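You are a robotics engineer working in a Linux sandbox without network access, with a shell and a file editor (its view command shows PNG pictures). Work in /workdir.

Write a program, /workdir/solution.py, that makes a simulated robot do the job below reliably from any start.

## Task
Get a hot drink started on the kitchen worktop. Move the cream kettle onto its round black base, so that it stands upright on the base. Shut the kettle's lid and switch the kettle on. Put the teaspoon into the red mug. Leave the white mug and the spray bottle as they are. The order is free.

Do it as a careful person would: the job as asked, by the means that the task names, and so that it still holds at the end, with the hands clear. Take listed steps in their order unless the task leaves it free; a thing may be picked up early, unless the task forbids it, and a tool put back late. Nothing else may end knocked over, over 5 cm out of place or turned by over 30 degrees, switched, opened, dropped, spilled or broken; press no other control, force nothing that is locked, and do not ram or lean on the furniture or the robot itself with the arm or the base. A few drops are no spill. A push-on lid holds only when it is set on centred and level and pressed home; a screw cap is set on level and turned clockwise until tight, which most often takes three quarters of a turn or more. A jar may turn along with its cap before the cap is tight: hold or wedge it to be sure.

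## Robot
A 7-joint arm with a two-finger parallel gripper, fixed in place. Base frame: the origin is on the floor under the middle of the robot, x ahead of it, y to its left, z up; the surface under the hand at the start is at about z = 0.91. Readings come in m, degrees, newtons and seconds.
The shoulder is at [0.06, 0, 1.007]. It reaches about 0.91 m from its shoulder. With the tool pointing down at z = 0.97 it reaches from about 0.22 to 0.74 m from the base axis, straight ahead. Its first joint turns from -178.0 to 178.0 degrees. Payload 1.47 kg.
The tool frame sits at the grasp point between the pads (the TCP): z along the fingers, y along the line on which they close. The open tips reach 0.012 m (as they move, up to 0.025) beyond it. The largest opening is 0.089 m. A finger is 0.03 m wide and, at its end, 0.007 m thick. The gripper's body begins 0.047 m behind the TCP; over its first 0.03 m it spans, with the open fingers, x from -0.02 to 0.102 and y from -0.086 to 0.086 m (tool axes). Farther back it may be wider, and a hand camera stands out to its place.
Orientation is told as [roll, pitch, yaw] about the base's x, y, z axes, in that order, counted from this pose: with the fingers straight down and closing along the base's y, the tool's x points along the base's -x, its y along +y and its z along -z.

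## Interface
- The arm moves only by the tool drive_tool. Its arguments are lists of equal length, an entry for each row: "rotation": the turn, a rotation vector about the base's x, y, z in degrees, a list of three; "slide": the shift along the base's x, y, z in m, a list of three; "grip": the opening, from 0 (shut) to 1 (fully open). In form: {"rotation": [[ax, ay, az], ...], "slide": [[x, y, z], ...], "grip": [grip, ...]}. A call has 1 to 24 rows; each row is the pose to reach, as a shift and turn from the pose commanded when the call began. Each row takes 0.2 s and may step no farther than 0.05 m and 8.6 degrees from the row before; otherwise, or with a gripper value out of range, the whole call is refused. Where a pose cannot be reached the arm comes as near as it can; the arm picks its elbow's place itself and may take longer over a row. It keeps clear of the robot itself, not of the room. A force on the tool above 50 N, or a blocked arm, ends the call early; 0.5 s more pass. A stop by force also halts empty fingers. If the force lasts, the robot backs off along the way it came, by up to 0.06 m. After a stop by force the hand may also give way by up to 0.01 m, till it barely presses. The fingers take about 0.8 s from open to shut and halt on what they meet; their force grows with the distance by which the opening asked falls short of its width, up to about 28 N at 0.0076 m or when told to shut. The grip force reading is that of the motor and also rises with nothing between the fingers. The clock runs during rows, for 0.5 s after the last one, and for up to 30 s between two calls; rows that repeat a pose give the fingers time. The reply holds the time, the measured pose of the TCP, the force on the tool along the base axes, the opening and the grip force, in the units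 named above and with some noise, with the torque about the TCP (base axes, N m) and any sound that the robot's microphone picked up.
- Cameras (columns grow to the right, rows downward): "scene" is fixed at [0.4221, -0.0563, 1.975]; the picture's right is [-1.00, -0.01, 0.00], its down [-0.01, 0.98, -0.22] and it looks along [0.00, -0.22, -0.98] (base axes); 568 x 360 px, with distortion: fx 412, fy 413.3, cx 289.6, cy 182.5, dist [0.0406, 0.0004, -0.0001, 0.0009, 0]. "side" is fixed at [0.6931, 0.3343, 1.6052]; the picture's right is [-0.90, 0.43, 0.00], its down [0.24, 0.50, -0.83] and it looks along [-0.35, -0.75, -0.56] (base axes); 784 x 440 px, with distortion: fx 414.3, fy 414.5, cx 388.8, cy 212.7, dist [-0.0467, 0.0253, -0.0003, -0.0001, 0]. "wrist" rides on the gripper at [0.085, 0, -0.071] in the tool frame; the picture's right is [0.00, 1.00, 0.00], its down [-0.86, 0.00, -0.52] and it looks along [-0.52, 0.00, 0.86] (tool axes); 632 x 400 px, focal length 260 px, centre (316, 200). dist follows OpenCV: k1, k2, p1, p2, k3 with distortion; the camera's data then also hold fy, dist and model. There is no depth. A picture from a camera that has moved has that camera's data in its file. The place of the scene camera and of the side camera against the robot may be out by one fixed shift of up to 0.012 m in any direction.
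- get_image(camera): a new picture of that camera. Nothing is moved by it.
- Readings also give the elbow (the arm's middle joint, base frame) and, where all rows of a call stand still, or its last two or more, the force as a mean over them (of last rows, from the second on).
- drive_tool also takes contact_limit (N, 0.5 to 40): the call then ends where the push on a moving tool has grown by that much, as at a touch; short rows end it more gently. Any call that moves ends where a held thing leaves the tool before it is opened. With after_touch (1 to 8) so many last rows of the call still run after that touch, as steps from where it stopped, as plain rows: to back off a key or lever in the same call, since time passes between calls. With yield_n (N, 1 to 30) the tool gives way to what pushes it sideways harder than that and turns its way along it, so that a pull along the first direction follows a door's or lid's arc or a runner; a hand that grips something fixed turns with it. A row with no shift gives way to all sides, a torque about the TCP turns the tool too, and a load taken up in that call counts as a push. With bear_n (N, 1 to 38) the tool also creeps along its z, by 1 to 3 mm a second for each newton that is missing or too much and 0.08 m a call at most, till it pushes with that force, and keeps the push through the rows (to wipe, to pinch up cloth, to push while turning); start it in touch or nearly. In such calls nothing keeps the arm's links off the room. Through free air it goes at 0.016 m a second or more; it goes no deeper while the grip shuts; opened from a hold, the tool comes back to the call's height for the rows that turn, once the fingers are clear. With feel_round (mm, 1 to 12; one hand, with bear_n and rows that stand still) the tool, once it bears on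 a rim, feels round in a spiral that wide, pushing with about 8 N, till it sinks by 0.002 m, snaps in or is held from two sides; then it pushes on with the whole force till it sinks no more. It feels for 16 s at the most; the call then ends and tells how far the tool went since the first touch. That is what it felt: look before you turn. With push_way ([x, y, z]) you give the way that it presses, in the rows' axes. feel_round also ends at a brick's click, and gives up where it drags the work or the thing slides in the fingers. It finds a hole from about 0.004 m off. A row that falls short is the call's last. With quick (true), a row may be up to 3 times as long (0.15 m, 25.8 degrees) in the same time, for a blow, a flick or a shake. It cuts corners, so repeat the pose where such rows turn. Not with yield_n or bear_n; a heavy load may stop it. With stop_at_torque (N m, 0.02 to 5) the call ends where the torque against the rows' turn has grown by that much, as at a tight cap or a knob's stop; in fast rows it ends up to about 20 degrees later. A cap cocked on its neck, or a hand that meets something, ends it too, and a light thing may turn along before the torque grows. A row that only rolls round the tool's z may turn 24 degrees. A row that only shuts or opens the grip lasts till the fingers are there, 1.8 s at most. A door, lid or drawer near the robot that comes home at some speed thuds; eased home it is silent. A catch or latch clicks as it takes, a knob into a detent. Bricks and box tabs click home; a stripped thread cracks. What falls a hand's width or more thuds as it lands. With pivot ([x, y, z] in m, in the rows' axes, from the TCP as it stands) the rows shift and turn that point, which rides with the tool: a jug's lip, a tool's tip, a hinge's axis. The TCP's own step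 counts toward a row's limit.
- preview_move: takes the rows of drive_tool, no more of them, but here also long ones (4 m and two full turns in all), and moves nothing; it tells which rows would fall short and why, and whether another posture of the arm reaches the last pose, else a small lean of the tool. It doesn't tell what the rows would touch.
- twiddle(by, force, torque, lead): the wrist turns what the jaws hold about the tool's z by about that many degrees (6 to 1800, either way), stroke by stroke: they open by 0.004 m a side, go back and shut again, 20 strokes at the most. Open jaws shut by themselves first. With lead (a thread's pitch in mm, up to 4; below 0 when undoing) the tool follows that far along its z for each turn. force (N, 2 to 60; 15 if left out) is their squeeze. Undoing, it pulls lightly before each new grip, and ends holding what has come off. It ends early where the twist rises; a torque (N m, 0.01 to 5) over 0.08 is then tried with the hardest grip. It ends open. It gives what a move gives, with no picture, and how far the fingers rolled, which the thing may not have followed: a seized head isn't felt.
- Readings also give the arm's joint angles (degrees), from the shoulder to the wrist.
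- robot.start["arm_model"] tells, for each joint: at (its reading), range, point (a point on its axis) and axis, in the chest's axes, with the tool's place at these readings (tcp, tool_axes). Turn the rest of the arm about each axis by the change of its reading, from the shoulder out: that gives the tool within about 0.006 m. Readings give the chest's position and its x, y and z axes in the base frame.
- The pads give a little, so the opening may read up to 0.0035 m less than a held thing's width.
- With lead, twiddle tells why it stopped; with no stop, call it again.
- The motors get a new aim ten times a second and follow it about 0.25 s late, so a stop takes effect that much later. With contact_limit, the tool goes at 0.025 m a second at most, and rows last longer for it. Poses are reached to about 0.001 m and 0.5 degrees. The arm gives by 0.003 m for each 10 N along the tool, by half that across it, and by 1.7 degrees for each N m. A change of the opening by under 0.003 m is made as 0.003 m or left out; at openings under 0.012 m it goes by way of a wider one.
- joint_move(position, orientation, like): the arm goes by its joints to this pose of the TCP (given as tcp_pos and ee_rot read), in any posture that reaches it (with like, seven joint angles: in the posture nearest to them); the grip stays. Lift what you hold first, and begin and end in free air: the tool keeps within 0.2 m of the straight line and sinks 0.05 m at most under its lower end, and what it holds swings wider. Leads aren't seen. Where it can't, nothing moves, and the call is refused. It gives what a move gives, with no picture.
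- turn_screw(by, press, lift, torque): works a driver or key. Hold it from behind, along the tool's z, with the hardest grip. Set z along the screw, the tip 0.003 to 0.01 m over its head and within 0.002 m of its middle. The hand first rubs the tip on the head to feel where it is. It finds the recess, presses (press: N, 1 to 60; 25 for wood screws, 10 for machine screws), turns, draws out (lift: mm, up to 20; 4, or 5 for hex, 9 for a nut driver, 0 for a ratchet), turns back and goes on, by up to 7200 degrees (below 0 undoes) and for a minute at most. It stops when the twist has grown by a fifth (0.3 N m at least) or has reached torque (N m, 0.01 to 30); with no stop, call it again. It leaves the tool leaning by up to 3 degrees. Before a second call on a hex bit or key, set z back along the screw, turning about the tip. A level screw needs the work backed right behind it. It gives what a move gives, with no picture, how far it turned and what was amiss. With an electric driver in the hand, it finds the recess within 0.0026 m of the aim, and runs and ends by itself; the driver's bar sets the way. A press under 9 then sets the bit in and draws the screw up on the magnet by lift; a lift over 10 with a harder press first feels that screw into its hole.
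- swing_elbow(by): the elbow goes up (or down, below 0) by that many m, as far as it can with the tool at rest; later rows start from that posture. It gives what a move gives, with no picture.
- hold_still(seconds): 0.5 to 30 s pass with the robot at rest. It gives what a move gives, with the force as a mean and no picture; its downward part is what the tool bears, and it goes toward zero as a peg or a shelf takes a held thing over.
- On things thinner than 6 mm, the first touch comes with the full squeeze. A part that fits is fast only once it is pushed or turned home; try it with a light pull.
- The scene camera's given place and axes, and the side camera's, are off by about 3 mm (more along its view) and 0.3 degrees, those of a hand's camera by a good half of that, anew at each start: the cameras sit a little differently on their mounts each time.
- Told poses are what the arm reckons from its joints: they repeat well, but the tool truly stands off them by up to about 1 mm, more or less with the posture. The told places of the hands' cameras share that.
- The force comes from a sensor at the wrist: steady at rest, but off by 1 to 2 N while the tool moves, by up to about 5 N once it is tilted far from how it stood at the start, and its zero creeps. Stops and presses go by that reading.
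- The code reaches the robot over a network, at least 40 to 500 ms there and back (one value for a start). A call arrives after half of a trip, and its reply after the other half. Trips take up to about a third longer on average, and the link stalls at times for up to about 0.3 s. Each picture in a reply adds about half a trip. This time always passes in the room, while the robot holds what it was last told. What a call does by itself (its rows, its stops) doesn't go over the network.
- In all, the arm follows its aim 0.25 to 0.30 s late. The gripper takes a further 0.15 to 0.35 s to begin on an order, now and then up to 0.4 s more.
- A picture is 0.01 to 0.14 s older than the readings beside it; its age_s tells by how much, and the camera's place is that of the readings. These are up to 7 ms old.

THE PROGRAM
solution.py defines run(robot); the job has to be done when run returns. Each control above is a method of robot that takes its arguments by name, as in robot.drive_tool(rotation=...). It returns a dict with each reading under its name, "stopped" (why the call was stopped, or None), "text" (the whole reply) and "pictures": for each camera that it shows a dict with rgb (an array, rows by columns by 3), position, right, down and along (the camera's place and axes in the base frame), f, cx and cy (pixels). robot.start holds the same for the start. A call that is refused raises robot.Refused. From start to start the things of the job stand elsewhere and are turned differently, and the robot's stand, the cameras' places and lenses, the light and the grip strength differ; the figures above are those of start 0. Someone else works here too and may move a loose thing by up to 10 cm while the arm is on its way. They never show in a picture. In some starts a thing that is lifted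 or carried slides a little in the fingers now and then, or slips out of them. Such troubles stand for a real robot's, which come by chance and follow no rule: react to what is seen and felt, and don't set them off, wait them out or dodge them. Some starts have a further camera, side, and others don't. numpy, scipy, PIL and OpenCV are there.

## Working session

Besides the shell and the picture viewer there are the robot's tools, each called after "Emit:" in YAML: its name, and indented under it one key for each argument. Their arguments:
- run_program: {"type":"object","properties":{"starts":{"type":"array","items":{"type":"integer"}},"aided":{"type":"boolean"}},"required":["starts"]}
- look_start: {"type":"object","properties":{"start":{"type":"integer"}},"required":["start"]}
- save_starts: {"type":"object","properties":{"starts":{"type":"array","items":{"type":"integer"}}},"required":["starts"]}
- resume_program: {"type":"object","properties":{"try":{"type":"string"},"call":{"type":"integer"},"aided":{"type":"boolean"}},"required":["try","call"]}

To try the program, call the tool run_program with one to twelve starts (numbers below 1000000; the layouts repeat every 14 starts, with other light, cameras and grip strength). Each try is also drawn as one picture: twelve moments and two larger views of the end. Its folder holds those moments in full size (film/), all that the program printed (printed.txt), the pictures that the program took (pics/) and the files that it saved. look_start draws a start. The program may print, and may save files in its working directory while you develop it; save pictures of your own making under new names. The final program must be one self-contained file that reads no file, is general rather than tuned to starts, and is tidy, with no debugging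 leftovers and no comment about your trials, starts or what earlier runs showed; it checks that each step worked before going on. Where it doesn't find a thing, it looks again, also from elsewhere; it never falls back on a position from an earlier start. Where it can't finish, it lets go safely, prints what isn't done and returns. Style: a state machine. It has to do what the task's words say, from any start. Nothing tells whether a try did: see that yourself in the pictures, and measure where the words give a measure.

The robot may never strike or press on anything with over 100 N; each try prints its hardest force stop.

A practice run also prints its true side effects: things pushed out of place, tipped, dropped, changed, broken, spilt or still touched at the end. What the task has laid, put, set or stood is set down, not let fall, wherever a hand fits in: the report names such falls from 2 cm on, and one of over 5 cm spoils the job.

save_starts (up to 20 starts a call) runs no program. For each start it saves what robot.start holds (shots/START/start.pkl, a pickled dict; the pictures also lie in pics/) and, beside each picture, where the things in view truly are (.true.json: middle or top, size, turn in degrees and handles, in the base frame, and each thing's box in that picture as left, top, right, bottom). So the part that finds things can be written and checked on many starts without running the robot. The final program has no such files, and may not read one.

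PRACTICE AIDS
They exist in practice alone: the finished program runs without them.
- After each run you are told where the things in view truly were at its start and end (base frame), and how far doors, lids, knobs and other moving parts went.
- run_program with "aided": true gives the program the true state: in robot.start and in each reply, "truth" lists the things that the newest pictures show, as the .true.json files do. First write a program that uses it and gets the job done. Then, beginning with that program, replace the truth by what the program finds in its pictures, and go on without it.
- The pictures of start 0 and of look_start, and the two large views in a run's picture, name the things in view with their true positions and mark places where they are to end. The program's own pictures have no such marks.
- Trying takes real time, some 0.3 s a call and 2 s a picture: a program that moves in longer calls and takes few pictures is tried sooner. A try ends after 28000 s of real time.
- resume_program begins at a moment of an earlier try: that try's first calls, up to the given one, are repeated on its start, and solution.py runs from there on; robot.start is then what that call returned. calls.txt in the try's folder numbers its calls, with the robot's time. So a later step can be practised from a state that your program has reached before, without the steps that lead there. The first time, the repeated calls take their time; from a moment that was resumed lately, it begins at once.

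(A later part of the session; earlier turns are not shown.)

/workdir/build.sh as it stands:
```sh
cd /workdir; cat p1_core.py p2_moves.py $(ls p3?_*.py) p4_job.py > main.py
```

```bash
cd /workdir && cat p4_job.py
```

```text
# ---------------------------------------------------------------- driving the robot

class Body:
    """The robot with its latest readings."""

    def __init__(self, robot):
        self.robot = robot
        self.arm = Arm(robot.start)
        self.planner = Planner(self.arm)
        self.opening = FULL_OPENING
        self.clicks, self.slipped = 0, False
        self.read(robot.start)
        self.aim = self.tool

    def read(self, reply):
        axes = Rotation.from_euler("xyz", reply["ee_rot"], degrees=True).as_matrix() * (-1, 1, -1)
        self.tool, self.joints = pose(reply["tcp_pos"], axes), np.array(reply["joint angles"])
        self.width, self.force = reply["gripper_width"], np.array(reply["ft_force"])
        self.clicks += "click" in reply["text"]
        self.slipped |= "left the tool" in str(reply["stopped"])
        return reply["stopped"]

    def rows(self, poses, **settings):
        """Drive through these poses, a row each. Tells why the rows were stopped, if they were."""
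        poses = np.array(poses)
        stopped = self.read(self.robot.drive_tool(
            rotation=np.degrees(turn_between(self.aim, poses)).tolist(), slide=(poses[:, :3, 3] - self.aim[:3, 3]).tolist(),
            grip=[self.opening / FULL_OPENING] * len(poses), **settings))
        if not stopped:
            self.aim = poses[-1]
        elif "line" in stopped:
            path = [self.aim, *poses]
            line = np.concatenate([[between(a, b, part) for part in np.linspace(0, 1, 11)] for a, b in zip(path, path[1:])])
            self.aim = line[np.argmin(np.linalg.norm(line[:, :3, 3] - self.tool[:3, 3], axis=1))]
        else:
            self.aim = self.tool
        if steps_needed(self.tool, self.aim, 0.02, 8) > 1:
            self.aim = self.tool
            raise Trouble("the arm fell short")
        return stopped

    def grip(self, opening):
        if opening != self.opening:
            self.opening, self.slipped = opening, False
            self.rows([self.aim] * 3)

    def weigh(self):
        self.read(self.robot.hold_still(seconds=0.5))
        return -self.force[2]

    def glide(self, poses, step=0.03, **settings):
        """Go through the poses on straight lines, starting and ending gently."""
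        path = [self.aim]
        for goal in poses:
            begin = path[-1]
            count = steps_needed(begin, goal, step / 20, min(7, 300 * step) / 20)
            path += [between(begin, goal, k / count) for k in range(1, count + 1)]
        for stretch in np.array_split(np.arange(1, len(path)), int(np.ceil(len(path) / 300))):
            part = np.linspace(0, 1, int(np.ceil(len(stretch) / 13)) + 1)[1:]
            eased = np.round((len(stretch) - 1) * part ** 2 * (3 - 2 * part)).astype(int)
            stopped = self.rows([path[k] for k in stretch[eased]], **settings)
            if stopped:
                raise Trouble(f"a move was {stopped.split(';')[0]}")

    def touch(self, depth, force, step=0.001):
        """Go down slowly till the push reaches the force. Tells whether it did."""
        count = min(24, int(np.ceil(depth / step)))
        stopped = self.rows([shifted(self.aim, -depth * k / count * Z) for k in range(1, count + 1)], contact_limit=force)
        return bool(stopped)

    def follow(self, route):
        """Go through the postures by the joints, in stretches so short that the arm keeps to the plan."""
        for goal in route:
            count = int(np.ceil(np.abs(goal - self.joints).max() / 18))
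            for posture in np.linspace(self.joints, goal, count + 1)[1:]:
                tool = self.arm.forward(posture[None])[1][0]
                angles = Rotation.from_matrix(tool[:3, :3] * (-1, 1, -1)).as_euler("xyz", degrees=True)
                try:
                    stopped = self.read(self.robot.joint_move(position=tool[:3, 3].tolist(), orientation=angles.tolist(),
                                                              like=posture.tolist()))
                    self.aim = self.tool if stopped else tool
                except self.robot.Refused:
                    stopped = self.glide([tool])
                if stopped:
                    raise Trouble(f"a move was stopped: {stopped}")
                planned, reached = self.arm.balls(np.array([posture, self.joints]))[0]
                if np.linalg.norm(planned - reached, axis=1).max() > 0.06:
                    raise Trouble("the arm took another posture")


# ---------------------------------------------------------------- the job

# What a close look at a thing takes in: points in the thing's frame, and the camera's distances and elevations.
Sight = namedtuple("Sight", "thing points distances elevations skip")
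SIGHTS = {
    "kettle": Sight("kettle", np.vstack([(0, 0, 0.2), (0.125, 0, 0.1), ring(0.09, count=6)]), (0.32, 0.42), (30, 55), ("kettle", "handle", "lid")),
    "switch": Sight("kettle", at(switch_frame(0), LAMP + ring(0.012, count=4)), (0.24, 0.34), (35, 65), ()),
    "red mug": Sight("red mug", np.vstack([0.13 * Z, ring(0.04, MUG_HEIGHT, 6)]), (0.2, 0.28), (62, 88), ("red mug",)),
    "spoon": Sight("spoon", SPOON_BALLS[::3, :3], (0.24, 0.34), (50, 88), ()),
}

# How a thing was taken: by which plan, the fingers' opening, the weight without it, and the troubles up to then.
Taking = namedtuple("Taking", "plan width unladen troubles")


class Job:
    """The state machine. Each state is a method that returns the next state, or None at the end."""

    TRIES, TROUBLES, GIVE = 6, 16, 0.002

    def __init__(self, robot):
        self.body, self.kitchen = Body(robot), Kitchen()
        self.planner = self.body.planner
        self.eyes = Eyes(self.body, self.kitchen)
        self.lid_latched = self.switched_on = False
        self.tries = dict.fromkeys(self.goals(), 0)
        self.held = self.grip = self.taken = self.way_back = None
        self.troubles = 0

    def run(self):
        state = self.find_room
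        while state:
            print(state.__name__.replace("_", " "))
            try:
                state = state()
            except (Trouble, self.body.robot.Refused) as trouble:
                print(f"  trouble: {trouble}")
                self.troubles += 1
                state = self.recover if self.troubles < self.TROUBLES + 4 else self.finish

    # ------------------------------------------------------------ what is to be done

    def goals(self):
        kettle, base = (self.kitchen.places.get(name) for name in ("kettle", "base"))
        seated = kettle is not None and base is not None and apart(kettle, base) < (0.01 if self.switched_on else 0.007)
        return {"shut the lid": self.lid_latched and self.kitchen.lid == LID_SHUT,
                "stand the kettle on its base": seated,
                "put the teaspoon into the red mug": self.kitchen.spoon_in_mug,
                "switch the kettle on": self.switched_on and seated}

    def decide(self):
        """Take the open step that was tried least. The switch waits for the other steps."""
        steps = (self.press_lid if self.kitchen.lid == LID_SHUT else self.tip_lid, self.lift_kettle, self.take_spoon, self.press_switch)
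        done = self.goals()
        waiting = [(self.tries[goal], k, goal) for k, goal in enumerate(done) if not done[goal] and self.tries[goal] < self.TRIES]
        ready = [entry for entry in waiting if entry[1] < 3]
        if not ready and all(list(done.values())[:2]):
            ready = waiting
        if not ready:
            return self.finish
        _, k, goal = min(ready)
        self.tries[goal] += 1
        return steps[k]

    # ------------------------------------------------------------ shared parts of the states

    def travel(self, plans, leg, load=None, accept=None):
        """Go to the beginning of the best plan to which there is a free way."""
        verdicts, searches = {}, 0
        for plan in plans:
            key = plan.poses.tobytes()
            if accept and not verdicts.get(key, True):
                continue
            verdicts[key] = verdicts.get(key) or not accept or accept(plan, 0.0)
            if verdicts[key]:
                route = self.planner.route(self.body.joints, plan.first, leg, load)
                if route:
                    self.body.follow(route)
                    return
                searches += 1
            if searches > 10 or len(verdicts) > 40:
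                break
        raise Trouble("no free way for the arm")

    def reach(self, moves, thing, accept=None):
        """Go to where a move begins, look again, and plan the move anew from there."""
        body = self.body
        for attempt in range(4):
            options, legs = moves()
            if not self.held:
                body.grip(legs[0].opening)
            load = options[0].load if legs[0].laden else None
            self.travel(self.planner.plans(options, legs, body.joints), legs[0], load, accept)
            self.eyes.look(self.held)
            if not (attempt or self.held or thing in self.eyes.confirmed):
                self.inspect(thing)
                continue
            options, legs = moves()
            near = [option._replace(poses=[body.tool] + option.poses) for option in options
                    if steps_needed(body.tool, option.poses[0], 0.04, 14) == 1]
            for plan in self.planner.plans(near, legs[:1] + legs, body.joints, body.joints, self.GIVE)[:4]:
                if not accept or accept(plan, self.GIVE):
                    self.way_back = [body.tool]
                    return plan
        raise Trouble(f"the {thing} keeps being elsewhere")

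    def view(self, points, distances, elevations, skip, stands):
        """Look at the points with the wrist camera, from a place unlike the earlier stands."""
        body = self.body
        body.grip(FULL_OPENING)
        options, legs = viewpoints(self.kitchen, self.planner, points, distances, elevations, skip, stands)
        self.travel(self.planner.plans(options, legs, body.joints), legs[0])
        stands.append((body.tool @ WRIST_CAMERA)[:3, 3])
        self.eyes.look()

    def inspect(self, what, shows=None):
        """Look closely, from up to three places, till the pictures show what is hoped for. Tells whether they did."""
        sight, stands = SIGHTS[what], []
        for _ in range(3):
            self.view(at(self.kitchen.place(sight.thing), sight.points), *sight[2:], stands)
            if shows() if shows else sight.thing in self.eyes.confirmed:
                return True
        return False

    def draw_back(self, poses):
        self.body.glide(poses, 0.02)
        self.way_back = None

    def release(self):
        """Open the fingers and draw them clear of what they held."""
        body, held = self.body, self.held
        if held == "kettle":
            self.eyes.expect(held, self.kitchen.resting(body.aim @ np.linalg.inv(self.grip)), spread(0.006, 0.0015, 0.8, 5))
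        body.grip(BAR_OPENING if held == "kettle" else SPOON_NARROW)
        self.held, self.way_back = None, out_of_loop(body.aim) if held == "kettle" else [backed(body.aim, 0.05)]
        self.draw_back(self.way_back)

    def press(self, plan, travel, forces):
        """Press ever harder, from just above. Tells whether it clicked, or else bore the hardest push."""
        body, clicks = self.body, self.body.clicks
        body.glide(plan.poses[1:3], 0.02, contact_limit=10)
        for force in forces:
            body.glide([shifted(plan.poses[2], -0.007 * Z)], 0.005, contact_limit=10)
            bore = body.touch(0.008 + travel + force / 2500, force)
            body.glide([plan.poses[2]], 0.005)
            if body.clicks > clicks:
                break
        self.draw_back([plan.poses[1]])
        return bore or body.clicks > clicks

    def carries(self, kitchen, tool, joints, grip, give=0.0):
        """The best way to carry the kettle onto its base after which its switch can be reached."""
        options, legs = kettle_carries(kitchen, tool, grip, shifted(kitchen.place("base"), BASE_FLOOR * Z))
        for plan in self.planner.plans(options, legs, joints, joints, give)[:25]:
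            if len(self.planner.plans(*switch_presses(kitchen.with_kettle(plan.note)), plan.last)) > 25 - 4000 * give:
                return plan
        return None

    def can_move_kettle(self, kitchen):
        picks = self.planner.plans(*kettle_picks(kitchen), self.body.joints)
        return any(self.carries(kitchen, pick.poses[-1], pick.last, pick.note) for pick in picks[:60:2])

    # ------------------------------------------------------------ states: getting to know the kitchen

    def find_room(self):
        home = self.body.joints
        for turn in (0, 25, 50, -25, -50):
            self.body.follow([home + turn * np.eye(7)[0]])
            if self.eyes.find_room():
                return self.survey
        print("  the worktop is not in sight")
        return self.finish

    def survey(self):
        """Look over the worktop, from ever new places while a thing is missing."""
        kitchen, stands, seen = self.kitchen, [], set()
        for count, middle in enumerate((0.22, 0.58) * 3):
            spots = [(x, middle + y, z) for x in (0.03, 0.2, 0.37, 0.54) for y in (-0.2, 0, 0.2) for z in (0.01, 0.03 + 0.3 * x)]
            self.view(at(kitchen.room, spots), (0.46, 0.6), (50, 85), (*kitchen.places, "handle", "lid"), stands)
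            seen |= self.eyes.confirmed
            if count and not kitchen.missing() and seen >= set(kitchen.places):
                break
        return self.decide

    # ------------------------------------------------------------ states: the lid

    def tip_lid(self):
        body, kitchen = self.body, self.kitchen
        plan = self.reach(lambda: lid_nudges(kitchen), "kettle")
        self.lid_latched = False
        body.glide(plan.poses[1:3], 0.02, contact_limit=6)
        body.glide(plan.poses[3:4], 0.006, contact_limit=6)
        self.draw_back(plan.poses[4:])
        kitchen.lid = LID_SHUT
        self.eyes.look()
        if kitchen.lid != LID_SHUT:
            raise Trouble("the lid stayed open")
        return self.press_lid

    def press_lid(self):
        plan = self.reach(lambda: lid_presses(self.kitchen), "kettle")
        if self.kitchen.lid != LID_SHUT:
            raise Trouble("the lid is open")
        self.lid_latched = self.press(plan, 0.004, (12, 24, 38))
        if not self.lid_latched:
            raise Trouble("the lid did not catch")
        return self.decide

    # ------------------------------------------------------------ states: the kettle

    def lift_kettle(self):
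        body, kitchen = self.body, self.kitchen
        if not self.can_move_kettle(kitchen):
            return self.turn_kettle
        plan = self.reach(lambda: kettle_picks(kitchen), "kettle",
                          lambda pick, give: self.carries(kitchen, pick.poses[-1], pick.last, pick.note, give))
        body.glide(plan.poses[1:4], 0.02, contact_limit=6)
        unladen = body.weigh()
        self.way_back = [plan.poses[3], plan.poses[1]]
        body.grip(BAR_NARROW)
        body.glide([plan.poses[4]], 0.008)
        body.grip(0)
        if not 0.018 < body.width < 0.036:
            body.grip(BAR_OPENING)
            raise Trouble("the fingers missed the handle")
        self.held, self.grip, self.taken = "kettle", plan.note, Taking(plan, body.width, unladen, self.troubles)
        self.switched_on, self.way_back, kitchen.switch = False, None, 0.0
        body.glide([plan.poses[5]], 0.008)
        return self.carry_kettle

    def carry_kettle(self):
        body, kitchen = self.body, self.kitchen
        for _ in range(6):
            # A kettle that sags pushes the fingers apart. Its foot has to clear the base's rim all the same.
            sag = np.clip(4 * (body.width - self.taken.width - 0.001), 0, 0.035)
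            rise = TOP + LIFT + sag - (body.aim @ np.linalg.inv(self.grip))[2, 3]
            if rise > 0.003:
                body.glide([shifted(body.aim, rise * Z)], 0.008)
            if body.weigh() - self.taken.unladen < 0.4 * KETTLE_WEIGHT:
                print("  the kettle does not hang in the hand")
                return self.let_go
            self.grip = self.eyes.look_past_kettle(self.grip)
            way = apart(body.aim @ np.linalg.inv(self.grip), kitchen.place("base"))
            if way < 0.012:
                return self.set_kettle_down
            plan = self.carries(kitchen, body.aim, body.joints, self.grip, 2 * self.GIVE)
            if not plan:
                break
            body.glide(plan.poses[1:3 if way > 0.2 else 4], 0.016)
        raise Trouble("no way to carry the kettle to its base")

    def set_kettle_down(self):
        body, kitchen = self.body, self.kitchen
        kettle = body.aim @ np.linalg.inv(self.grip)
        seat = standing(*kitchen.place("base")[:2, 3], yaw_of(kettle), TOP + BASE_FLOOR)
        body.glide([shifted(seat, (kettle[2, 3] - seat[2, 3] - 0.008) * Z) @ self.grip], 0.008)
        if not body.touch(body.aim[2, 3] - (seat @ self.grip)[2, 3] + 0.011, 10):
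            raise Trouble("the kettle met no base")
        self.grip = self.eyes.look_past_kettle(self.grip)
        if apart(body.aim @ np.linalg.inv(self.grip), kitchen.place("base")) > 0.012:
            raise Trouble("the kettle is not over its base")
        self.release()
        return self.inspect_kettle

    def inspect_kettle(self):
        self.inspect("kettle", lambda: {"kettle", "base"} <= self.eyes.confirmed)
        return self.decide

    def turn_kettle(self):
        """Turn the kettle where it stands, so that its handle can be taken."""
        body, kitchen = self.body, self.kitchen
        for turn in (45, -45, 70, -70, 100, -100):
            after = kitchen.place("kettle") @ turned(Z, turn)
            if self.planner.plans(*kettle_turns(kitchen, turn), body.joints) and self.can_move_kettle(kitchen.with_kettle(after)):
                break
        else:
            raise Trouble("the kettle's handle is out of reach")
        plan = self.reach(lambda: kettle_turns(kitchen, turn), "kettle")
        body.glide(plan.poses[1:3], 0.02, contact_limit=6)
        try:
            body.grip(0)
            if not 0.016 < body.width < 0.036:
                raise Trouble("the fingers missed the handle")
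            body.glide(plan.poses[3:9], 0.01)
        finally:
            body.grip(BAR_OPENING)
            self.way_back = [backed(body.aim, 0.06)]
            self.eyes.expect("kettle", kitchen.resting(body.aim @ np.linalg.inv(plan.note)), spread(0.008, 0.0003, 0.05, 8))
        self.draw_back(self.way_back)
        return self.inspect_kettle

    # ------------------------------------------------------------ states: the teaspoon

    def take_spoon(self):
        body, kitchen, verdicts = self.body, self.kitchen, {}

        def leads_on(pick, give):
            key = pick.note.tobytes()
            if key not in verdicts:
                verdicts[key] = len(self.planner.plans(*spoon_drops(kitchen, pick.note), pick.last, give=give)) > 5
            return verdicts[key]
        plan = self.reach(lambda: spoon_picks(kitchen), "spoon", leads_on)
        body.glide(plan.poses[1:3], 0.02, contact_limit=6)
        body.glide([shifted(plan.poses[3], 0.005 * Z)], 0.005, contact_limit=4)
        body.touch(0.01, 3, 0.0007)
        body.grip(SPOON_NARROW)
        if abs(body.aim[2, 1]) > 0.08:
            body.touch(0.004, 2, 0.0007)
        body.grip(0)
        if body.width < 0.0025:
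            body.grip(SPOON_NARROW)
            raise Trouble("the fingers missed the spoon")
        self.held, self.grip, self.taken = "spoon", plan.note, Taking(plan, body.width, 0.0, self.troubles)
        self.eyes.forget("spoon")
        body.glide([plan.poses[4]], 0.01)
        self.way_back = None
        if abs(body.width - self.taken.width) > 0.0015:
            print("  the spoon shifts in the fingers")
            return self.let_go
        return self.put_spoon

    def put_spoon(self):
        body, kitchen = self.body, self.kitchen
        plan = self.reach(lambda: spoon_drops(kitchen, self.grip), "red mug")
        mug = kitchen.place("red mug")
        body.glide(plan.poses[1:3], 0.01, contact_limit=5)
        self.eyes.look("spoon")
        if "red mug" not in self.eyes.confirmed or apart(mug, kitchen.place("red mug")) > 0.02:
            raise Trouble("the red mug is not seen round the spoon")
        kitchen.spoon_in_mug = True
        self.release()
        return self.inspect_mug

    def inspect_mug(self):
        if not self.inspect("red mug", self.eyes.rim_broken):
            self.kitchen.spoon_in_mug = False
            raise Trouble("the spoon is not seen in the mug")
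        return self.decide

    # ------------------------------------------------------------ states: the switch

    def press_switch(self):
        plan = self.reach(lambda: switch_presses(self.kitchen), "kettle")
        if not self.press(plan, 0.011, (10, 20, 36)):
            raise Trouble("the fingers missed the switch")
        return self.inspect_switch

    def inspect_switch(self):
        self.kitchen.switch = SWITCH_ON
        self.switched_on = self.inspect("switch", self.eyes.lamp_lit)
        if not self.switched_on:
            self.kitchen.switch = 0.0
            raise Trouble("the kettle's lamp is not lit")
        return self.decide

    # ------------------------------------------------------------ states: after a trouble, and the end

    def recover(self):
        """Draw the hand out. Go on with what it still holds, or else look at everything anew."""
        body = self.body
        if self.held and (body.slipped or body.width < 0.001):
            print(f"  the {self.held} slipped out")
            if self.held == "kettle":
                self.eyes.expect("kettle", self.kitchen.resting(body.aim @ np.linalg.inv(self.grip)), spread(0.015, 0.0003, 0.05, 12))
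            self.held, self.way_back = None, [backed(body.aim, 0.07)]
            if body.width > 0.015:
                body.grip(BAR_OPENING)
        way, self.way_back = self.way_back, None
        if way:
            body.glide(way, 0.02, contact_limit=20)
        if self.held and self.taken and self.troubles < min(self.taken.troubles + 3, self.TROUBLES):
            return self.carry_kettle if self.held == "kettle" else self.put_spoon
        if self.held:
            return self.put_back if self.taken else self.let_go
        if self.troubles >= self.TROUBLES:
            return self.finish
        return self.find_room if self.kitchen.room is None else self.survey

    def put_back(self):
        """Bring what is held to where it was taken from."""
        body, kitchen = self.body, self.kitchen
        pick, self.taken = self.taken.plan, None
        if self.held == "kettle":
            kettle = body.aim @ np.linalg.inv(self.grip)
            body.glide([shifted(body.aim, max(0.0, TOP + LIFT - kettle[2, 3]) * Z)], 0.008)
            options, legs = kettle_carries(kitchen, body.aim, self.grip, pick.poses[4] @ np.linalg.inv(pick.note))
            for plan in self.planner.plans(options, legs, body.joints, body.joints, 2 * self.GIVE)[:1]:
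                body.glide(plan.poses[1:4], 0.016)
        else:
            leg = Leg(kitchen.obstacles(), 0.004, laden=True)
            body.follow(self.planner.route(body.joints, pick.last, leg, balls_at(np.linalg.inv(self.grip), SPOON_BALLS)) or [])
        return self.let_go

    def let_go(self):
        """Lower what is held till it rests on something, and only then open the fingers."""
        self.taken = None
        for _ in range(8):
            if self.body.touch(0.048, 9 if self.held == "kettle" else 3, 0.002):
                break
        self.release()
        return self.recover

    def finish(self):
        for goal, done in self.goals().items():
            if not done:
                print(f"not done: {goal}")


def run(robot):
    Job(robot).run()
```

```bash
cd /workdir && cat p3a_shapes.py p3b_view.py
```

```text
# ---------------------------------------------------------------- how the things look

# A shape is a list of convex pieces: (colour, points). Where two colours meet, the first one named here tells the edge.
DARK, RED, TEAL, CREAM, GREY, PALE, WHITE, NOTHING = range(8)


def ring(radius, z=0.0, count=28):
    return radius * heading(np.arange(count) * 360 / count) + z * Z


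def drum(colour, *levels):
    """A piece for each stretch between the levels (z, radius)."""
    return [(colour, np.vstack([ring(r0, z0), ring(r1, z1)])) for (z0, r0), (z1, r1) in zip(levels, levels[1:])]


def block(colour, low, high, count=2):
    return [(colour, np.array(list(itertools.product(*np.linspace(low, high, count).T))))]


def bent_rod(colour, path, wide, thick):
    """A rod along a path in the plane y = 0; wide and thick are its half widths across and in that plane."""
    path = np.array(path, float)
    normals, circle = np.cross(unit(np.gradient(path, axis=0)), Y), ring(1.02, count=12)
    rings = [point + circle[:, :1] * w * Y + circle[:, 1:2] * t * normal
             for point, normal, w, t in zip(path, normals, np.broadcast_to(wide, len(path)), np.broadcast_to(thick, len(path)))]
    return [(colour, np.vstack(pair)) for pair in zip(rings, rings[1:])]


def placed(frame, shape):
    return [(colour, at(frame, points)) for colour, points in shape]


def mug_shape(wall, handle, mouth):
    return drum(wall, (0.001, 0.035), (0.012, 0.0375), (0.089, 0.038), (MUG_HEIGHT, mouth + 0.001)) + [(GREY, ring(mouth, MUG_HEIGHT + 0.0005))] \
        + bent_rod(handle, MUG_HANDLE, 0.0057, 0.005)


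def cut_flat(shape):
    return [(colour, np.maximum(points, (-0.0415, -1, -1))) for colour, points in shape]


KETTLE_BODY = drum(DARK, (0.002, 0.076), (0.015, 0.078)) + drum(CREAM, (0.015, 0.078), (0.03, 0.078), (0.11, 0.0693), (0.193, 0.06)) \
    + [(DARK, ring(0.057, 0.195))] + bent_rod(DARK, HANDLE, 0.0106, 0.0106)
KETTLE_LID = placed(pose((-0.0616, 0, 0)), cut_flat(drum(DARK, (-0.005, 0.055), (0.001, 0.059), (0.007, 0.038)))) \
    + placed(pose(KNOB), drum(DARK, (-0.0065, 0.011), (-0.0005, 0.011)))
KETTLE_SWITCH = block(DARK, (0.005, -0.0045, -0.004), (0.028, 0.0045, 0.0015)) + block(DARK, (0.026, -0.011, -0.0035), (0.052, 0.011, 0.0025))
BOTTLE_OVAL = ring(1) * (0.051, 0.028, 0)
BOTTLE = [(NOTHING, np.vstack([BOTTLE_OVAL, BOTTLE_OVAL + 0.1 * Z])), (NOTHING, np.vstack([BOTTLE_OVAL + 0.105 * Z, ring(0.013, 0.18)])),
          (TEAL, np.vstack([BOTTLE_OVAL[16:27] + z * Z for z in (0.01, 0.095)]))] \
    + drum(NOTHING, (0.18, 0.013), (0.207, 0.012)) + drum(TEAL, (0.207, 0.016), (0.225, 0.016), (0.24, 0.011)) \
    + block(NOTHING, (-0.042, -0.012, 0.242), (0.034, 0.012, 0.268)) + block(TEAL, (-0.058, -0.008, 0.249), (-0.042, 0.008, 0.265)) \
    + bent_rod(TEAL, ((-0.037, 0, 0.24), (-0.044, 0, 0.215), (-0.042, 0, 0.2)), 0.006, 0.0035)
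SPOON = bent_rod(GREY, ((-0.069, 0, 0.0013), (-0.035, 0, 0.0035), (0, 0, 0.01), (0.028, 0, 0.012)), (0.0036, 0.0034, 0.0027, 0.0028), 0.001) \
    + [(GREY, ring(1) * (0.0215, 0.0134, 0) + (0.048, 0, 0.009))]
SHAPES = {
    "room": block(PALE, (0, 0, -0.03), (0.615, SINK[0][1], 0), 8) + block(PALE, (0, SINK[0][1], -0.03), (SINK[0][0], SINK[1][1], 0), 8),
    "base": drum(DARK, (0.001, BASE_RADIUS), (0.0205, BASE_RADIUS)),
    "red mug": mug_shape(RED, RED, 0.0372),
    "white mug": mug_shape(NOTHING, WHITE, 0.0355),
    "bottle": BOTTLE,
    "spoon": SPOON,
}
CUPBOARDS = block(DARK, (0.295, 0, 0.55), (0.62, 2, 0.55), 10)
MICROWAVE = block(DARK, *FURNITURE["microwave"], 4)


def kettle_shape(lid, switch):
    return KETTLE_BODY + placed(lid_frame(lid), KETTLE_LID) + placed(switch_frame(switch), KETTLE_SWITCH)


def robot_shape(arm, joints, width):
    """The fingers, the mast and a piece for each of the robot's balls."""
    tip, half, fingers = tip_reach(width), width / 2, []
    for side in (-1, 1):
        pad = block(DARK, (-0.016, side * half, tip - 0.04), (0.016, side * (half + 0.011), tip + 0.001))
        link = [(x, side * y, z) for x in (-0.016, 0.016) for y, z in ((half, tip - 0.04), (half + 0.014, tip - 0.025), knuckle(width) + 0.006, (0.01, -0.05))]
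        fingers += pad + [(DARK, np.array(link))]
    ball = np.vstack([ring(cosd(up), sind(up), 8) for up in (-50, 0, 50)] + [Z, -Z])
    balls = np.concatenate(arm.balls(joints[None], hand_balls(width)[1]), 1)[0]
    return placed(arm.forward(joints[None])[1][0], fingers) + placed(pose((*ROBOT_POSTS[1][:2], 0)), drum(DARK, (0.9, 0.03), (1.45, 0.03))) \
        + [(DARK, centre + 1.1 * radius * ball) for centre, radius in zip(balls[:, :3], balls[:, 3])]


# ---------------------------------------------------------------- pictures

# Points on a shape's edges, with the way out of the edge's first colour, the size of a pixel there, and their spacing.
Probes = namedtuple("Probes", "points normals colours pixel spacing")


class View:
    """A picture with its camera, and with a map for each colour."""

    def __init__(self, name, picture, tints):
        self.name = name
        self.told = self.frame = pose(picture["position"], np.transpose([picture["right"], picture["down"], picture["along"]]))
        self.lens = np.array([[picture["f"], 0, picture["cx"] - 0.5], [0, picture.get("fy", picture["f"]), picture["cy"] - 0.5], [0, 0, 1]])
        image = np.dstack([picture["rgb"], np.ones(picture["rgb"].shape[:2])]).astype(np.float32)
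        if picture.get("dist") is not None:
            image = cv2.undistort(image, self.lens, np.array(picture["dist"], float))
        self.image, self.blank = cv2.GaussianBlur(image[..., :3], (0, 0), 0.6), image[..., 3] < 0.99
        self.blank[[0, -1]] = self.blank[:, [0, -1]] = True
        self.size = np.array(image.shape[1::-1])
        self.plain = self.colour_maps(tints)
        self.backdrop = self.hidden = self.maps = None

    def colour_maps(self, tints):
        """The bright parts of a kitchen are mostly white. They give the exposure and, over all pictures, the camera's tint."""
        pixels = self.image[::4, ::4].reshape(-1, 3)
        bright = pixels[np.argsort(pixels.max(1))[int(0.7 * len(pixels)):int(0.95 * len(pixels))]]
        tints.append(np.median(bright / bright.mean(1, keepdims=True), 0))
        r, g, b = np.moveaxis(self.image / np.float32(np.median(tints, 0) * bright.mean()), -1, 0)
        value = (r + g + b) / 3
        light = np.log(value + 0.08)
        dark = np.clip((0.55 - value) / 0.33, 0, 1)
        red = np.clip(((r - np.maximum(g, b)) / (value + 0.08) - 0.2) / 0.4, 0, 1)
        teal = np.clip(((np.minimum(g, b) - r) / (value + 0.15) - 0.1) / 0.25, 0, 1)
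        cream = np.clip(((np.minimum(r, g) - b) / (value + 0.1) - 0.02) / 0.09, 0, 1)
        ridges = cv2.morphologyEx(light, cv2.MORPH_TOPHAT, cv2.getStructuringElement(cv2.MORPH_ELLIPSE, (11, 11)))
        return np.stack([dark * (1 - red), red, teal, cream, -light / 0.25, light / 0.35, np.minimum(ridges / 0.1, 1)])

    def rays(self, points):
        return (points - self.frame[:3, 3]) @ self.frame[:3, :3] @ self.lens.T

    def project(self, points):
        rays = self.rays(points)
        return rays[..., :2] / np.maximum(rays[..., 2:], 0.005), rays[..., 2]

    def paint(self, shape, canvas):
        """Paint each piece's colour and turn, the far ones first. Gives the corners of each as it is seen."""
        points = np.vstack([piece for _, piece in shape])
        pixels, depths = self.project(points)
        pixels = np.clip(pixels, -30000, 30000).astype(np.float32)
        starts = np.cumsum([0] + [len(piece) for _, piece in shape])
        distances = np.linalg.norm(np.add.reduceat(points, starts[:-1]) / np.diff(starts)[:, None] - self.frame[:3, 3], axis=1)
        corners = []
        for k in np.argsort(-distances):
            ahead = starts[k] + np.flatnonzero(depths[starts[k]:starts[k + 1]] > 0.02)
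            if len(ahead) > 2:
                hull = ahead[cv2.convexHull(pixels[ahead], returnPoints=False)[:, 0]]
                cv2.fillConvexPoly(canvas, np.round(pixels[hull] * 8).astype(np.int32), int(shape[k][0] + 8 * len(corners)), shift=3)
                corners.append(points[hull])
        return corners

    def painted(self, shape):
        canvas = np.full(self.size[::-1], -1, np.int16)
        if shape:
            self.paint(shape, canvas)
        return canvas

    def distance(self, shape):
        return np.linalg.norm(np.vstack([piece for _, piece in shape]).mean(0) - self.frame[:3, 3])

    def surround(self, before, behind):
        """Set what hides the thing that is sought, and what shows behind it."""
        self.backdrop = self.painted(behind) % 8 - 8
        self.hidden = cv2.dilate(np.uint8((self.painted(before) >= 0) | self.blank), np.ones((5, 5), np.uint8)) > 0
        self.maps = self.plain + np.where(self.hidden, np.float32(np.nan), np.float32(0))

    def pick(self, image, points):
        x, y = np.clip(np.round(self.project(points)[0]), 0, self.size - 1).astype(int).T
        return image[y, x]

    def whiteness(self, points):
        x, y = np.moveaxis(self.project(points)[0], -1, 0).astype(np.float32)
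        return cv2.remap(self.image.min(2), x, y, cv2.INTER_LINEAR, borderMode=cv2.BORDER_REPLICATE)

    def outline(self, shape, most):
        """Probes along the edges of the shape that this picture should show."""
        canvas = self.backdrop.copy()
        corners = self.paint(shape, canvas)
        if not corners:
            return None
        turn = np.repeat(np.arange(len(corners)), [len(hull) for hull in corners])
        begins, ends = np.vstack(corners), np.vstack([np.roll(hull, -1, 0) for hull in corners])
        sights = begins - self.frame[:3, 3]
        normals = np.cross(ends - begins, sights)
        lengths = np.linalg.norm(normals, axis=1) / np.linalg.norm(sights, axis=1)
        along = np.r_[0, np.cumsum(lengths)]
        spacing = along[-1] / (4 * most)
        marks = (np.arange(4 * most) + 0.5) * spacing
        side = np.searchsorted(along, marks) - 1
        points = begins[side] + (ends - begins)[side] * ((marks - along[side]) / lengths[side])[:, None]
        normals, turn = unit(normals[side]), turn[side]
        pixel = self.project(points)[1] / self.lens[0, 0]
        inner, outer = (self.pick(canvas, points + way * pixel[:, None] * normals) for way in (-0.7, 1.8))
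        edge = (inner // 8 == turn) & (outer // 8 < turn) & np.where(outer < 0, inner % 8 < outer % 8, inner % 8 != outer % 8)
        seen = np.flatnonzero(edge & ~self.pick(self.hidden, points))
        if len(seen) < 4:
            return None
        every = int(np.ceil(len(seen) / most))
        seen = seen[::every]
        inner, outer = inner[seen] % 8, outer[seen] % 8
        return Probes(points[seen], normals[seen] * np.where(inner < outer, 1, -1)[:, None], np.minimum(inner, outer), pixel[seen], spacing * every)

    def contrasts(self, probes, shifts, reach):
        """How much of its colour each probe has on the inner side and not on the outer, when it is shifted.

        The shifts are given for each probe or for all. Where a side is hidden, the result is not a number.
        """
        shifts = (shifts @ self.frame[:3, :3] @ self.lens.T).astype(np.float32)
        sides = []
        for way in (-1, 1):
            rays = self.rays(probes.points + way * reach[:, None] * probes.normals).astype(np.float32)
            x, y, depth = (rays[:, None, k] + shifts[..., k] for k in range(3))
            depth = np.maximum(depth, 0.005)
            y = np.clip(y / depth, 0, int(self.size[1]) - 1) + np.float32(probes.colours * self.size[1])[:, None]
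            sides.append(cv2.remap(self.maps.reshape(-1, self.size[0]), x / depth, y, cv2.INTER_LINEAR, borderMode=cv2.BORDER_REPLICATE))
        return np.maximum(sides[0] - sides[1], 0)

    def edges(self, probes, width):
        """Seek each probe's edge along its normal. Gives how far off it is, and how clear."""
        places = np.arange(-6, 7)
        step = width / 6
        steps = np.nan_to_num(self.contrasts(probes, places[:, None] * (step[:, None] * probes.normals)[:, None],
                                             np.maximum(step, 1.3 * probes.pixel)))
        peak = np.argmax(np.tanh(steps)[:, 1:-1] * (1 - 0.008 * places[1:-1] ** 2), 1) + 1
        before, best, after = np.take_along_axis(steps, peak[:, None] + (-1, 0, 1), 1).T
        offset = places[peak] + np.clip((after - before) / (2 * np.maximum(2 * best - before - after, 1e-3)), -1, 1)
        return offset * step, np.clip(2 * best - 0.2, 0, 1)
```

```bash
cd /workdir && cat p3c_fit.py p3d_eyes.py; cat dev_run.py
```

```text
# ---------------------------------------------------------------- fitting shapes to pictures

# rough: how far the shape may be out; length: that of a usual outline; worth: as how many measurements this counts;
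# bar: the agreement with a picture that speaks neither for nor against the thing; step and turns: how finely it is sought.
Traits = namedtuple("Traits", "rough length worth bar step turns")
TRAITS = {
    "room": Traits(0.0015, 3.0, 3, 0.4, 0.009, 200),
    "base": Traits(0.0006, 0.55, 10, 0.36, 0.008, 1),
    "red mug": Traits(0.0006, 0.45, 10, 0.3, 0.007, 18),
    "kettle": Traits(0.0008, 1.4, 20, 0.33, 0.008, 24),
    "bottle": Traits(0.0015, 0.5, 4, 0.19, 0.009, 12),
    "white mug": Traits(0.0008, 0.3, 5, 0.4, 0.006, 18),
    "spoon": Traits(0.0005, 0.29, 10, 0.46, 0.004, 36),
}
THINGS = list(TRAITS)[1:]

# sight: how many whole outlines the views show between them; support: how much they speak for the fit.
Fit = namedtuple("Fit", "belief sight support findings")


def spread(level, up, tilt, yaw):
    """The covariance of a frame's small errors: shifts along its own axes, and turns about them."""
    return np.diag(np.r_[level, level, up, np.radians([tilt, tilt, yaw])] ** 2)


def motion_rates(frame, probes):
    """How fast each probe moves along its normal with each small error of the frame that it rides on."""
    normals = probes.normals @ frame[:3, :3]
    return np.c_[normals, np.cross((probes.points - frame[:3, 3]) @ frame[:3, :3], normals)]


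class Belief:
    """A frame for each thing, a correction for each camera, and one covariance for the errors of them all."""

    def __init__(self, names):
        self.parts = {name: slice(6 * k, 6 * k + 6) for k, name in enumerate(names)}
        self.frames, self.doubt = {}, np.zeros((6 * len(names),) * 2)

    def with_frame(self, name, frame, doubt):
        other, part = copy.deepcopy(self), self.parts[name]
        other.frames[name] = frame
        other.doubt[part] = other.doubt[:, part] = 0
        other.doubt[part, part] = doubt
        return other

    def loosen(self, name, doubt):
        self.doubt[self.parts[name], self.parts[name]] += doubt

    def corrected(self, errors, doubt):
        other = copy.copy(self)
        other.doubt = doubt
        other.frames = {name: frame @ pose(errors[self.parts[name]][:3], cv2.Rodrigues(errors[self.parts[name]][3:])[0])
                        for name, frame in self.frames.items()}
        return other

    def aim(self, views):
        for view in views:
            view.frame = view.told @ self.frames[view.name]

    def fit(self, name, shape, views):
        """Pull one thing, and the cameras with it, onto the edges in the views."""
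        errors, now, traits = np.zeros(len(self.doubt)), self, TRAITS[name]
        for narrowing in (2.5, 1.8, 1.1, 0.6, 0.2, 0, 0):
            now.aim(views)
            sure, pull, sight, support, findings = np.zeros_like(self.doubt), np.zeros_like(errors), 0.0, 0.0, {}
            for view in views:
                probes = view.outline(placed(now.frames[name], shape), 150)
                if probes is None:
                    continue
                rates = np.zeros((len(probes.points), len(errors)))
                rates[:, self.parts[name]] = motion_rates(now.frames[name], probes)
                rates[:, self.parts[view.name]] = -motion_rates(view.frame, probes)
                noise, share = 0.8 * probes.pixel + traits.rough, probes.spacing / traits.length
                width = narrowing * np.sqrt(((rates @ self.doubt) * rates).sum(1)) + 3.2 * noise
                offsets, clear = view.edges(probes, width)
                agrees = clear / (1 + (offsets / (0.5 * width)) ** 2) ** 2
                # Neighbouring probes err together, so a whole outline counts as only so many measurements.
                weights = agrees / noise ** 2 * traits.worth * share
                sure += rates.T @ (weights[:, None] * rates)
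                pull += rates.T @ (weights * (offsets + rates @ errors))
                findings[view.name] = (len(offsets) * share, agrees.mean())
                sight += len(offsets) * share
                support += (agrees - traits.bar * np.interp(probes.pixel, (0.0007, 0.0018), (0.7, 1))).sum() * share
            doubt = np.linalg.solve(np.eye(len(errors)) + self.doubt @ sure, self.doubt)
            errors = doubt @ pull
            now = self.corrected(errors, (doubt + doubt.T) / 2)
        return Fit(now, sight, support, findings)


def on_border(room, points):
    """Whether the points lie on or beyond the worktop's borders, where lines and shadows can pass for a thing."""
    if room is None:
        return False
    x, y, _ = np.moveaxis(at(np.linalg.inv(room), points), -1, 0)
    return (np.minimum(x, y) < 0.015) | (x > 0.595) | (y > SINK[0][1] - 0.012)


def search(shape, starts, radius, step, views, keep, room):
    """Shift the shape about each of the start frames. Gives the best few of the frames where it meets its edges."""
    line = np.arange(-radius, radius + step / 2, step)
    shifts = np.stack(np.meshgrid(line, line, [0]), -1).reshape(-1, 3)
    shifts = shifts[np.linalg.norm(shifts, axis=1) < radius + step / 2]
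    peaks = []
    for start in starts:
        score = np.zeros(len(shifts))
        for view in views:
            probes = view.outline(placed(start, shape), 60)
            if probes is not None:
                steps = view.contrasts(probes, shifts, np.maximum(0.7 * step, 1.5 * probes.pixel))
                score += np.nansum(np.minimum(steps, 0.8) - 0.2, 0) * probes.spacing
        score *= 1 - 0.5 * on_border(room, start[:3, 3] + shifts)
        peaks.append((score.max(), shifted(start, shifts[score.argmax()])))
    best = []
    for score, frame in sorted(peaks, key=lambda peak: -peak[0]):
        if score > 0 and all(steps_needed(frame, other, 3 * step, 40) > 1 for other in best):
            best.append(frame)
        if len(best) == keep:
            break
    return best


# ---------------------------------------------------------------- looking

class Eyes:
    """Keeps the kitchen up to date from the pictures of all cameras."""

    REACH, ENOUGH = 0.11, 0.08

    def __init__(self, body, kitchen):
        self.body, self.kitchen = body, kitchen
        self.tints = {camera: [] for camera in body.robot.start["pictures"]}
        self.belief = Belief([*TRAITS, *self.tints])
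        for camera in self.tints:
            doubt = spread(0.0015, 0.0025, 0.17, 0.17) if camera == "wrist" else spread(0.006, 0.007, 0.3, 0.3)
            self.belief = self.belief.with_frame(camera, np.eye(4), doubt)
        self.views, self.confirmed = [], set()

    def shape(self, name):
        return kettle_shape(self.kitchen.lid, self.kitchen.switch) if name == "kettle" else SHAPES[name]

    def expect(self, name, frame, doubt):
        self.belief = self.belief.with_frame(name, frame, doubt)
        self.publish()

    def forget(self, name):
        self.belief.frames.pop(name, None)
        self.publish()

    def publish(self):
        frames = self.belief.frames
        self.kitchen.room = frames.get("room")
        self.kitchen.places = {name: frames[name] for name in THINGS if name in frames}

    def take_pictures(self):
        body = self.body
        self.views = [View(camera, body.robot.get_image(camera=camera)["pictures"][camera], tints) for camera, tints in self.tints.items()]
        self.belief.aim(self.views)
        robot = robot_shape(body.arm, body.joints, body.width)
        for view in self.views:
            view.blank |= view.painted(robot) >= 0
            self.belief.loosen(view.name, spread(0.0002, 0.0002, 0.01, 0.01))

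    def attend(self, name, frame=None):
        """Set the views up for one thing: what is nearer than the frame hides it, what is farther shows behind it."""
        frames = self.belief.frames if frame is None else {**self.belief.frames, name: frame}
        others = [placed(frames[other], self.shape(other)) for other in THINGS if other in frames and other != name]
        cupboards = placed(frames["room"], CUPBOARDS) if "room" in frames else []
        others += [placed(frames["room"], MICROWAVE)] if cupboards else []
        self.belief.aim(self.views)
        for view in self.views:
            far = np.inf if frame is None or name == "room" else view.distance(placed(frame, self.shape(name)))
            view.surround(sum((shape for shape in others if view.distance(shape) < far), cupboards),
                          sum((shape for shape in others if view.distance(shape) >= far), []))

    def weigh(self, name, belief):
        self.attend(name, belief.frames[name])
        fit = belief.fit(name, self.shape(name), self.views)
        if name != "room" and on_border(self.kitchen.room, fit.belief.frames[name][:3, 3]):
            return fit._replace(support=fit.support - 0.2 * fit.sight)
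        return fit

    def seek(self, name, starts, radius, keep):
        """The best fits of a thing about the start frames."""
        traits = TRAITS[name]
        doubt = spread(0.7 * traits.step, 0.0003, 0.05, min(10, 140 / traits.turns))
        self.attend(name)
        frames = search(self.shape(name), starts, radius, traits.step, self.views, keep, self.kitchen.room)
        if name == "kettle":
            frames = map(self.kitchen.resting, frames)
        return [self.weigh(name, self.belief.with_frame(name, frame, doubt)) for frame in frames]

    def rivals(self, name, near):
        """Where else the thing may be: near a frame, or else anywhere on the worktop."""
        frames, turns = self.belief.frames, np.arange(0, 360, 360 / TRAITS[name].turns)
        if near is None:
            spots = at(frames["room"], list(itertools.product(np.arange(0.07, 0.6, 0.15), np.arange(0.07, 0.9, 0.15), [0])))
        else:
            spots = [near[:3, 3]]
        return self.seek(name, [standing(*spot[:2], turn) for spot in spots for turn in turns], self.REACH, 5 if near is None else 3)

    def follow(self, name):
        """Keep a thing where it was, unless the pictures speak clearly for another place or against this one."""
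        best, fits = None, []
        if name in self.belief.frames:
            self.belief.loosen(name, spread(0.001, 0, 0, 0.7))
            best = self.weigh(name, self.belief)
            if name == "kettle":
                best = self.check_lid(best)
            fits = self.rivals(name, best.belief.frames[name])
            if best.support < -self.ENOUGH - 0.3 * TRAITS[name].bar * best.sight:
                best = None
        doubted = best is None or (best.support < self.ENOUGH and best.sight > 0.8)
        if doubted and not any(fit.support > 2 * self.ENOUGH for fit in fits):
            fits += self.rivals(name, None)
        needed = self.ENOUGH + (0 if best is None else max(best.support + 0.02 * best.sight, 0.07))
        for fit in fits:
            if fit.support > needed:
                best, needed = fit, fit.support
        if best is None:
            self.belief.frames.pop(name, None)
        elif best.support > -0.1 * best.sight:
            self.belief = best.belief
            if best.support > self.ENOUGH / 2:
                self.confirmed.add(name)

    def check_lid(self, fit):
        """Try the kettle with its lid the other way."""
        kitchen, lid = self.kitchen, self.kitchen.lid
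        kitchen.lid = LID_SHUT + LID_OPEN - lid
        other = self.weigh("kettle", self.belief)
        if other.support > max(fit.support, 0) + self.ENOUGH / 2:
            return other
        kitchen.lid = lid
        return fit

    def find_room(self):
        self.take_pictures()
        starts = [turned(Z, yaw) @ pose((0.33, along, TOP)) for yaw in range(0, 360, 4) for along in np.arange(-0.9, 0.4, 0.25)]
        self.attend("room")
        rough = search(SHAPES["room"], starts, 0.19, 0.02, self.views, 4, None)
        starts = [turned(Z, turn) @ frame for frame in rough for turn in range(-3, 4)]
        best = max(self.seek("room", starts, 0.06, 4), key=lambda fit: fit.support, default=None)
        if best is None or best.support < self.ENOUGH:
            return False
        self.belief = best.belief
        self.publish()
        self.take_stock()
        return True

    def take_stock(self, held=None):
        self.confirmed = set()
        for name in THINGS:
            if name != held and not (name == "spoon" and self.kitchen.spoon_in_mug):
                self.follow(name)
        self.belief.loosen("room", spread(0.001, 0, 0, 0.1))
        self.belief = self.weigh("room", self.belief).belief
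        self.publish()

    def look(self, held=None):
        self.take_pictures()
        self.take_stock(held)

    def look_past_kettle(self, grip):
        """Look while the kettle is held. Gives the grip with which it hangs, as if it hung level."""
        kettle = self.body.tool @ np.linalg.inv(grip)
        about_grip = np.eye(6)
        about_grip[:3, 3:] = np.cross(np.eye(3), grip[:3, 3])
        self.expect("kettle", kettle, about_grip @ spread(0.0015, 0.002, 2.5, 3) @ about_grip.T)
        self.take_pictures()
        fit = self.weigh("kettle", self.belief)
        if fit.support > 0:
            self.belief = fit.belief
            seen = fit.belief.frames["kettle"]
            kettle = standing(*at(seen, 0.07 * Z)[:2], yaw_of(seen), kettle[2, 3])
        self.take_stock("kettle")
        return np.linalg.inv(kettle) @ self.body.tool

    def wrist_view(self):
        self.belief.aim(self.views)
        return next(view for view in self.views if view.name == "wrist")

    def rim_broken(self):
        """Whether the wrist camera shows a handle across the red mug's white rim."""
        rings = [ring(radius, MUG_HEIGHT, 120) for radius in np.linspace(0.033, 0.04, 11)]
        rim = self.wrist_view().whiteness(at(self.kitchen.place("red mug"), rings)).max(0)
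        return "red mug" in self.confirmed and bool((rim < 0.75 * grey_closing(rim, 11, mode="wrap")).any())

    def lamp_lit(self):
        """Whether the wrist camera shows a bright spot on the kettle's switch."""
        spots = np.array(list(itertools.product(*[np.linspace(-0.005, 0.005, 11)] * 2, [0])))
        points = LAMP + spots[:, None] + np.vstack([0 * Z, ring(0.0065, count=12)])
        white = self.wrist_view().whiteness(at(self.kitchen.place("kettle") @ switch_frame(SWITCH_ON), points))
        return bool((white[:, 0] - white[:, 1:].max(1)).max() > 40)
# dev wrapper: real Eyes, with logging against the truth (when aided)
import sys; sys.path.insert(0,'/workdir')
import numpy as np, pickle, main as M, devtruth
from main import *
def wrapped(robot,hide_side=None,patch=None,save=True):
    tap=devtruth.Tap(robot);aided='truth' in robot.start
    if hide_side is None: hide_side=int(robot.start['pictures']['scene']['rgb'].sum())%3>0
    if hide_side: tap.start=dict(robot.start);tap.start['pictures']={k:v for k,v in robot.start['pictures'].items() if k!='side'}
    room,b=devtruth.true_room(robot.start) if aided and robot.start['time_s']==0 else (None,None)
    job=Job(tap);e=job.eyes;got={};state=['']
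    print('layout',b and b[1],'cams',len(e.tints))
    def gi(camera):
        o=devtruth.Tap.__getattr__(tap,'get_image')(camera=camera);got[camera]=o;return o
    tap.get_image=gi
    def mprint(*a):
        tap.log('#%d'%tap.n,*a)
        if a[0].startswith(' ') or a[0].startswith('not'): print('#%d'%tap.n,state[0]+':',*a)
        else: state[0]=a[0]
    M.print=mprint
    stock=e.take_stock
    def take_stock(held=None):
        stock(held);T=[]
        for o in got.values(): T+=[t for t in o.get('truth',[]) if t not in T]
        k=e.kitchen;R=room if room is not None else k.room;D=devtruth.decode(T,R,k.places);s=''
        for n in THINGS:
            if n not in k.places: s+=' %s:--'%n[:2];continue
            c='' if n in e.confirmed else '~'
            if n not in D: s+=' %s:?%s'%(n[:2],c);continue
            E=np.linalg.inv(D[n])@k.places[n];s+=' %s:%.0f/%s%s'%(n[:2],np.linalg.norm(E[:2,3])*1000,'' if n=='base' else '%.0f'%yaw_of(E),c)
        tap.log('   LOOK%02d'%devtruth.count[0],s,'lid%+d'%(k.lid-D.get('lid',k.lid)),'room %.0f'%(1000*apart(R,k.room)))
        if save: devtruth.dump(state[0],{c:o['pictures'][c] for c,o in got.items()},job.body,T,dict(held=held,room=R,belief=(dict(e.belief.frames),e.belief.doubt),lid=k.lid,tints=e.tints,start={k:v for k,v in robot.start.items() if k!='pictures'}))
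    e.take_stock=take_stock
    if patch: patch(job,tap)
    job.run()
    k=job.kitchen
    print('end t%.0f calls %d troubles %d'%(tap.last['time_s'],tap.n,job.troubles),'seat %.1f'%(1000*apart(k.places['kettle'],k.places['base'])) if {'kettle','base'}<=set(k.places) else '')
```

```bash
cd /workdir && sh build.sh && cat solution.py && cat lk.py rep.sh summ.py | head -60
```

```text
import sys; sys.path.insert(0,'/workdir')
import dev_run
def run(robot): dev_run.wrapped(robot)
import sys,glob
# compact view of a run's log: lk.py RUN [pattern]
for f in sorted(glob.glob('runs/%s*/log.txt'%sys.argv[1])):
    print(f.split('/')[1]);st=''
    for l in open(f):
        if l.startswith('#') and '  ' not in l: st=l.split(' ',1)[1].strip()
        if 'LOOK' in l and any(st.startswith(p) for p in (sys.argv[2:] or [''])): print('%-15s'%st,l.strip())
export OMP_NUM_THREADS=1; python3 s27.py 0 "$@" > o1.txt 2>&1 & python3 s27.py 1 "$@" > o2.txt 2>&1; wait; sort o1.txt o2.txt
import sys,glob,re
# short summary of runs: states and troubles
for d in sys.argv[1:]:
  for f in sorted(glob.glob('runs/%s*/printed.txt'%d)):
    L=open(f).read().split('\n');print(f.split('/')[1],' | '.join(l.strip()[:110] for l in L if l and not l.lstrip().startswith('#')))
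```

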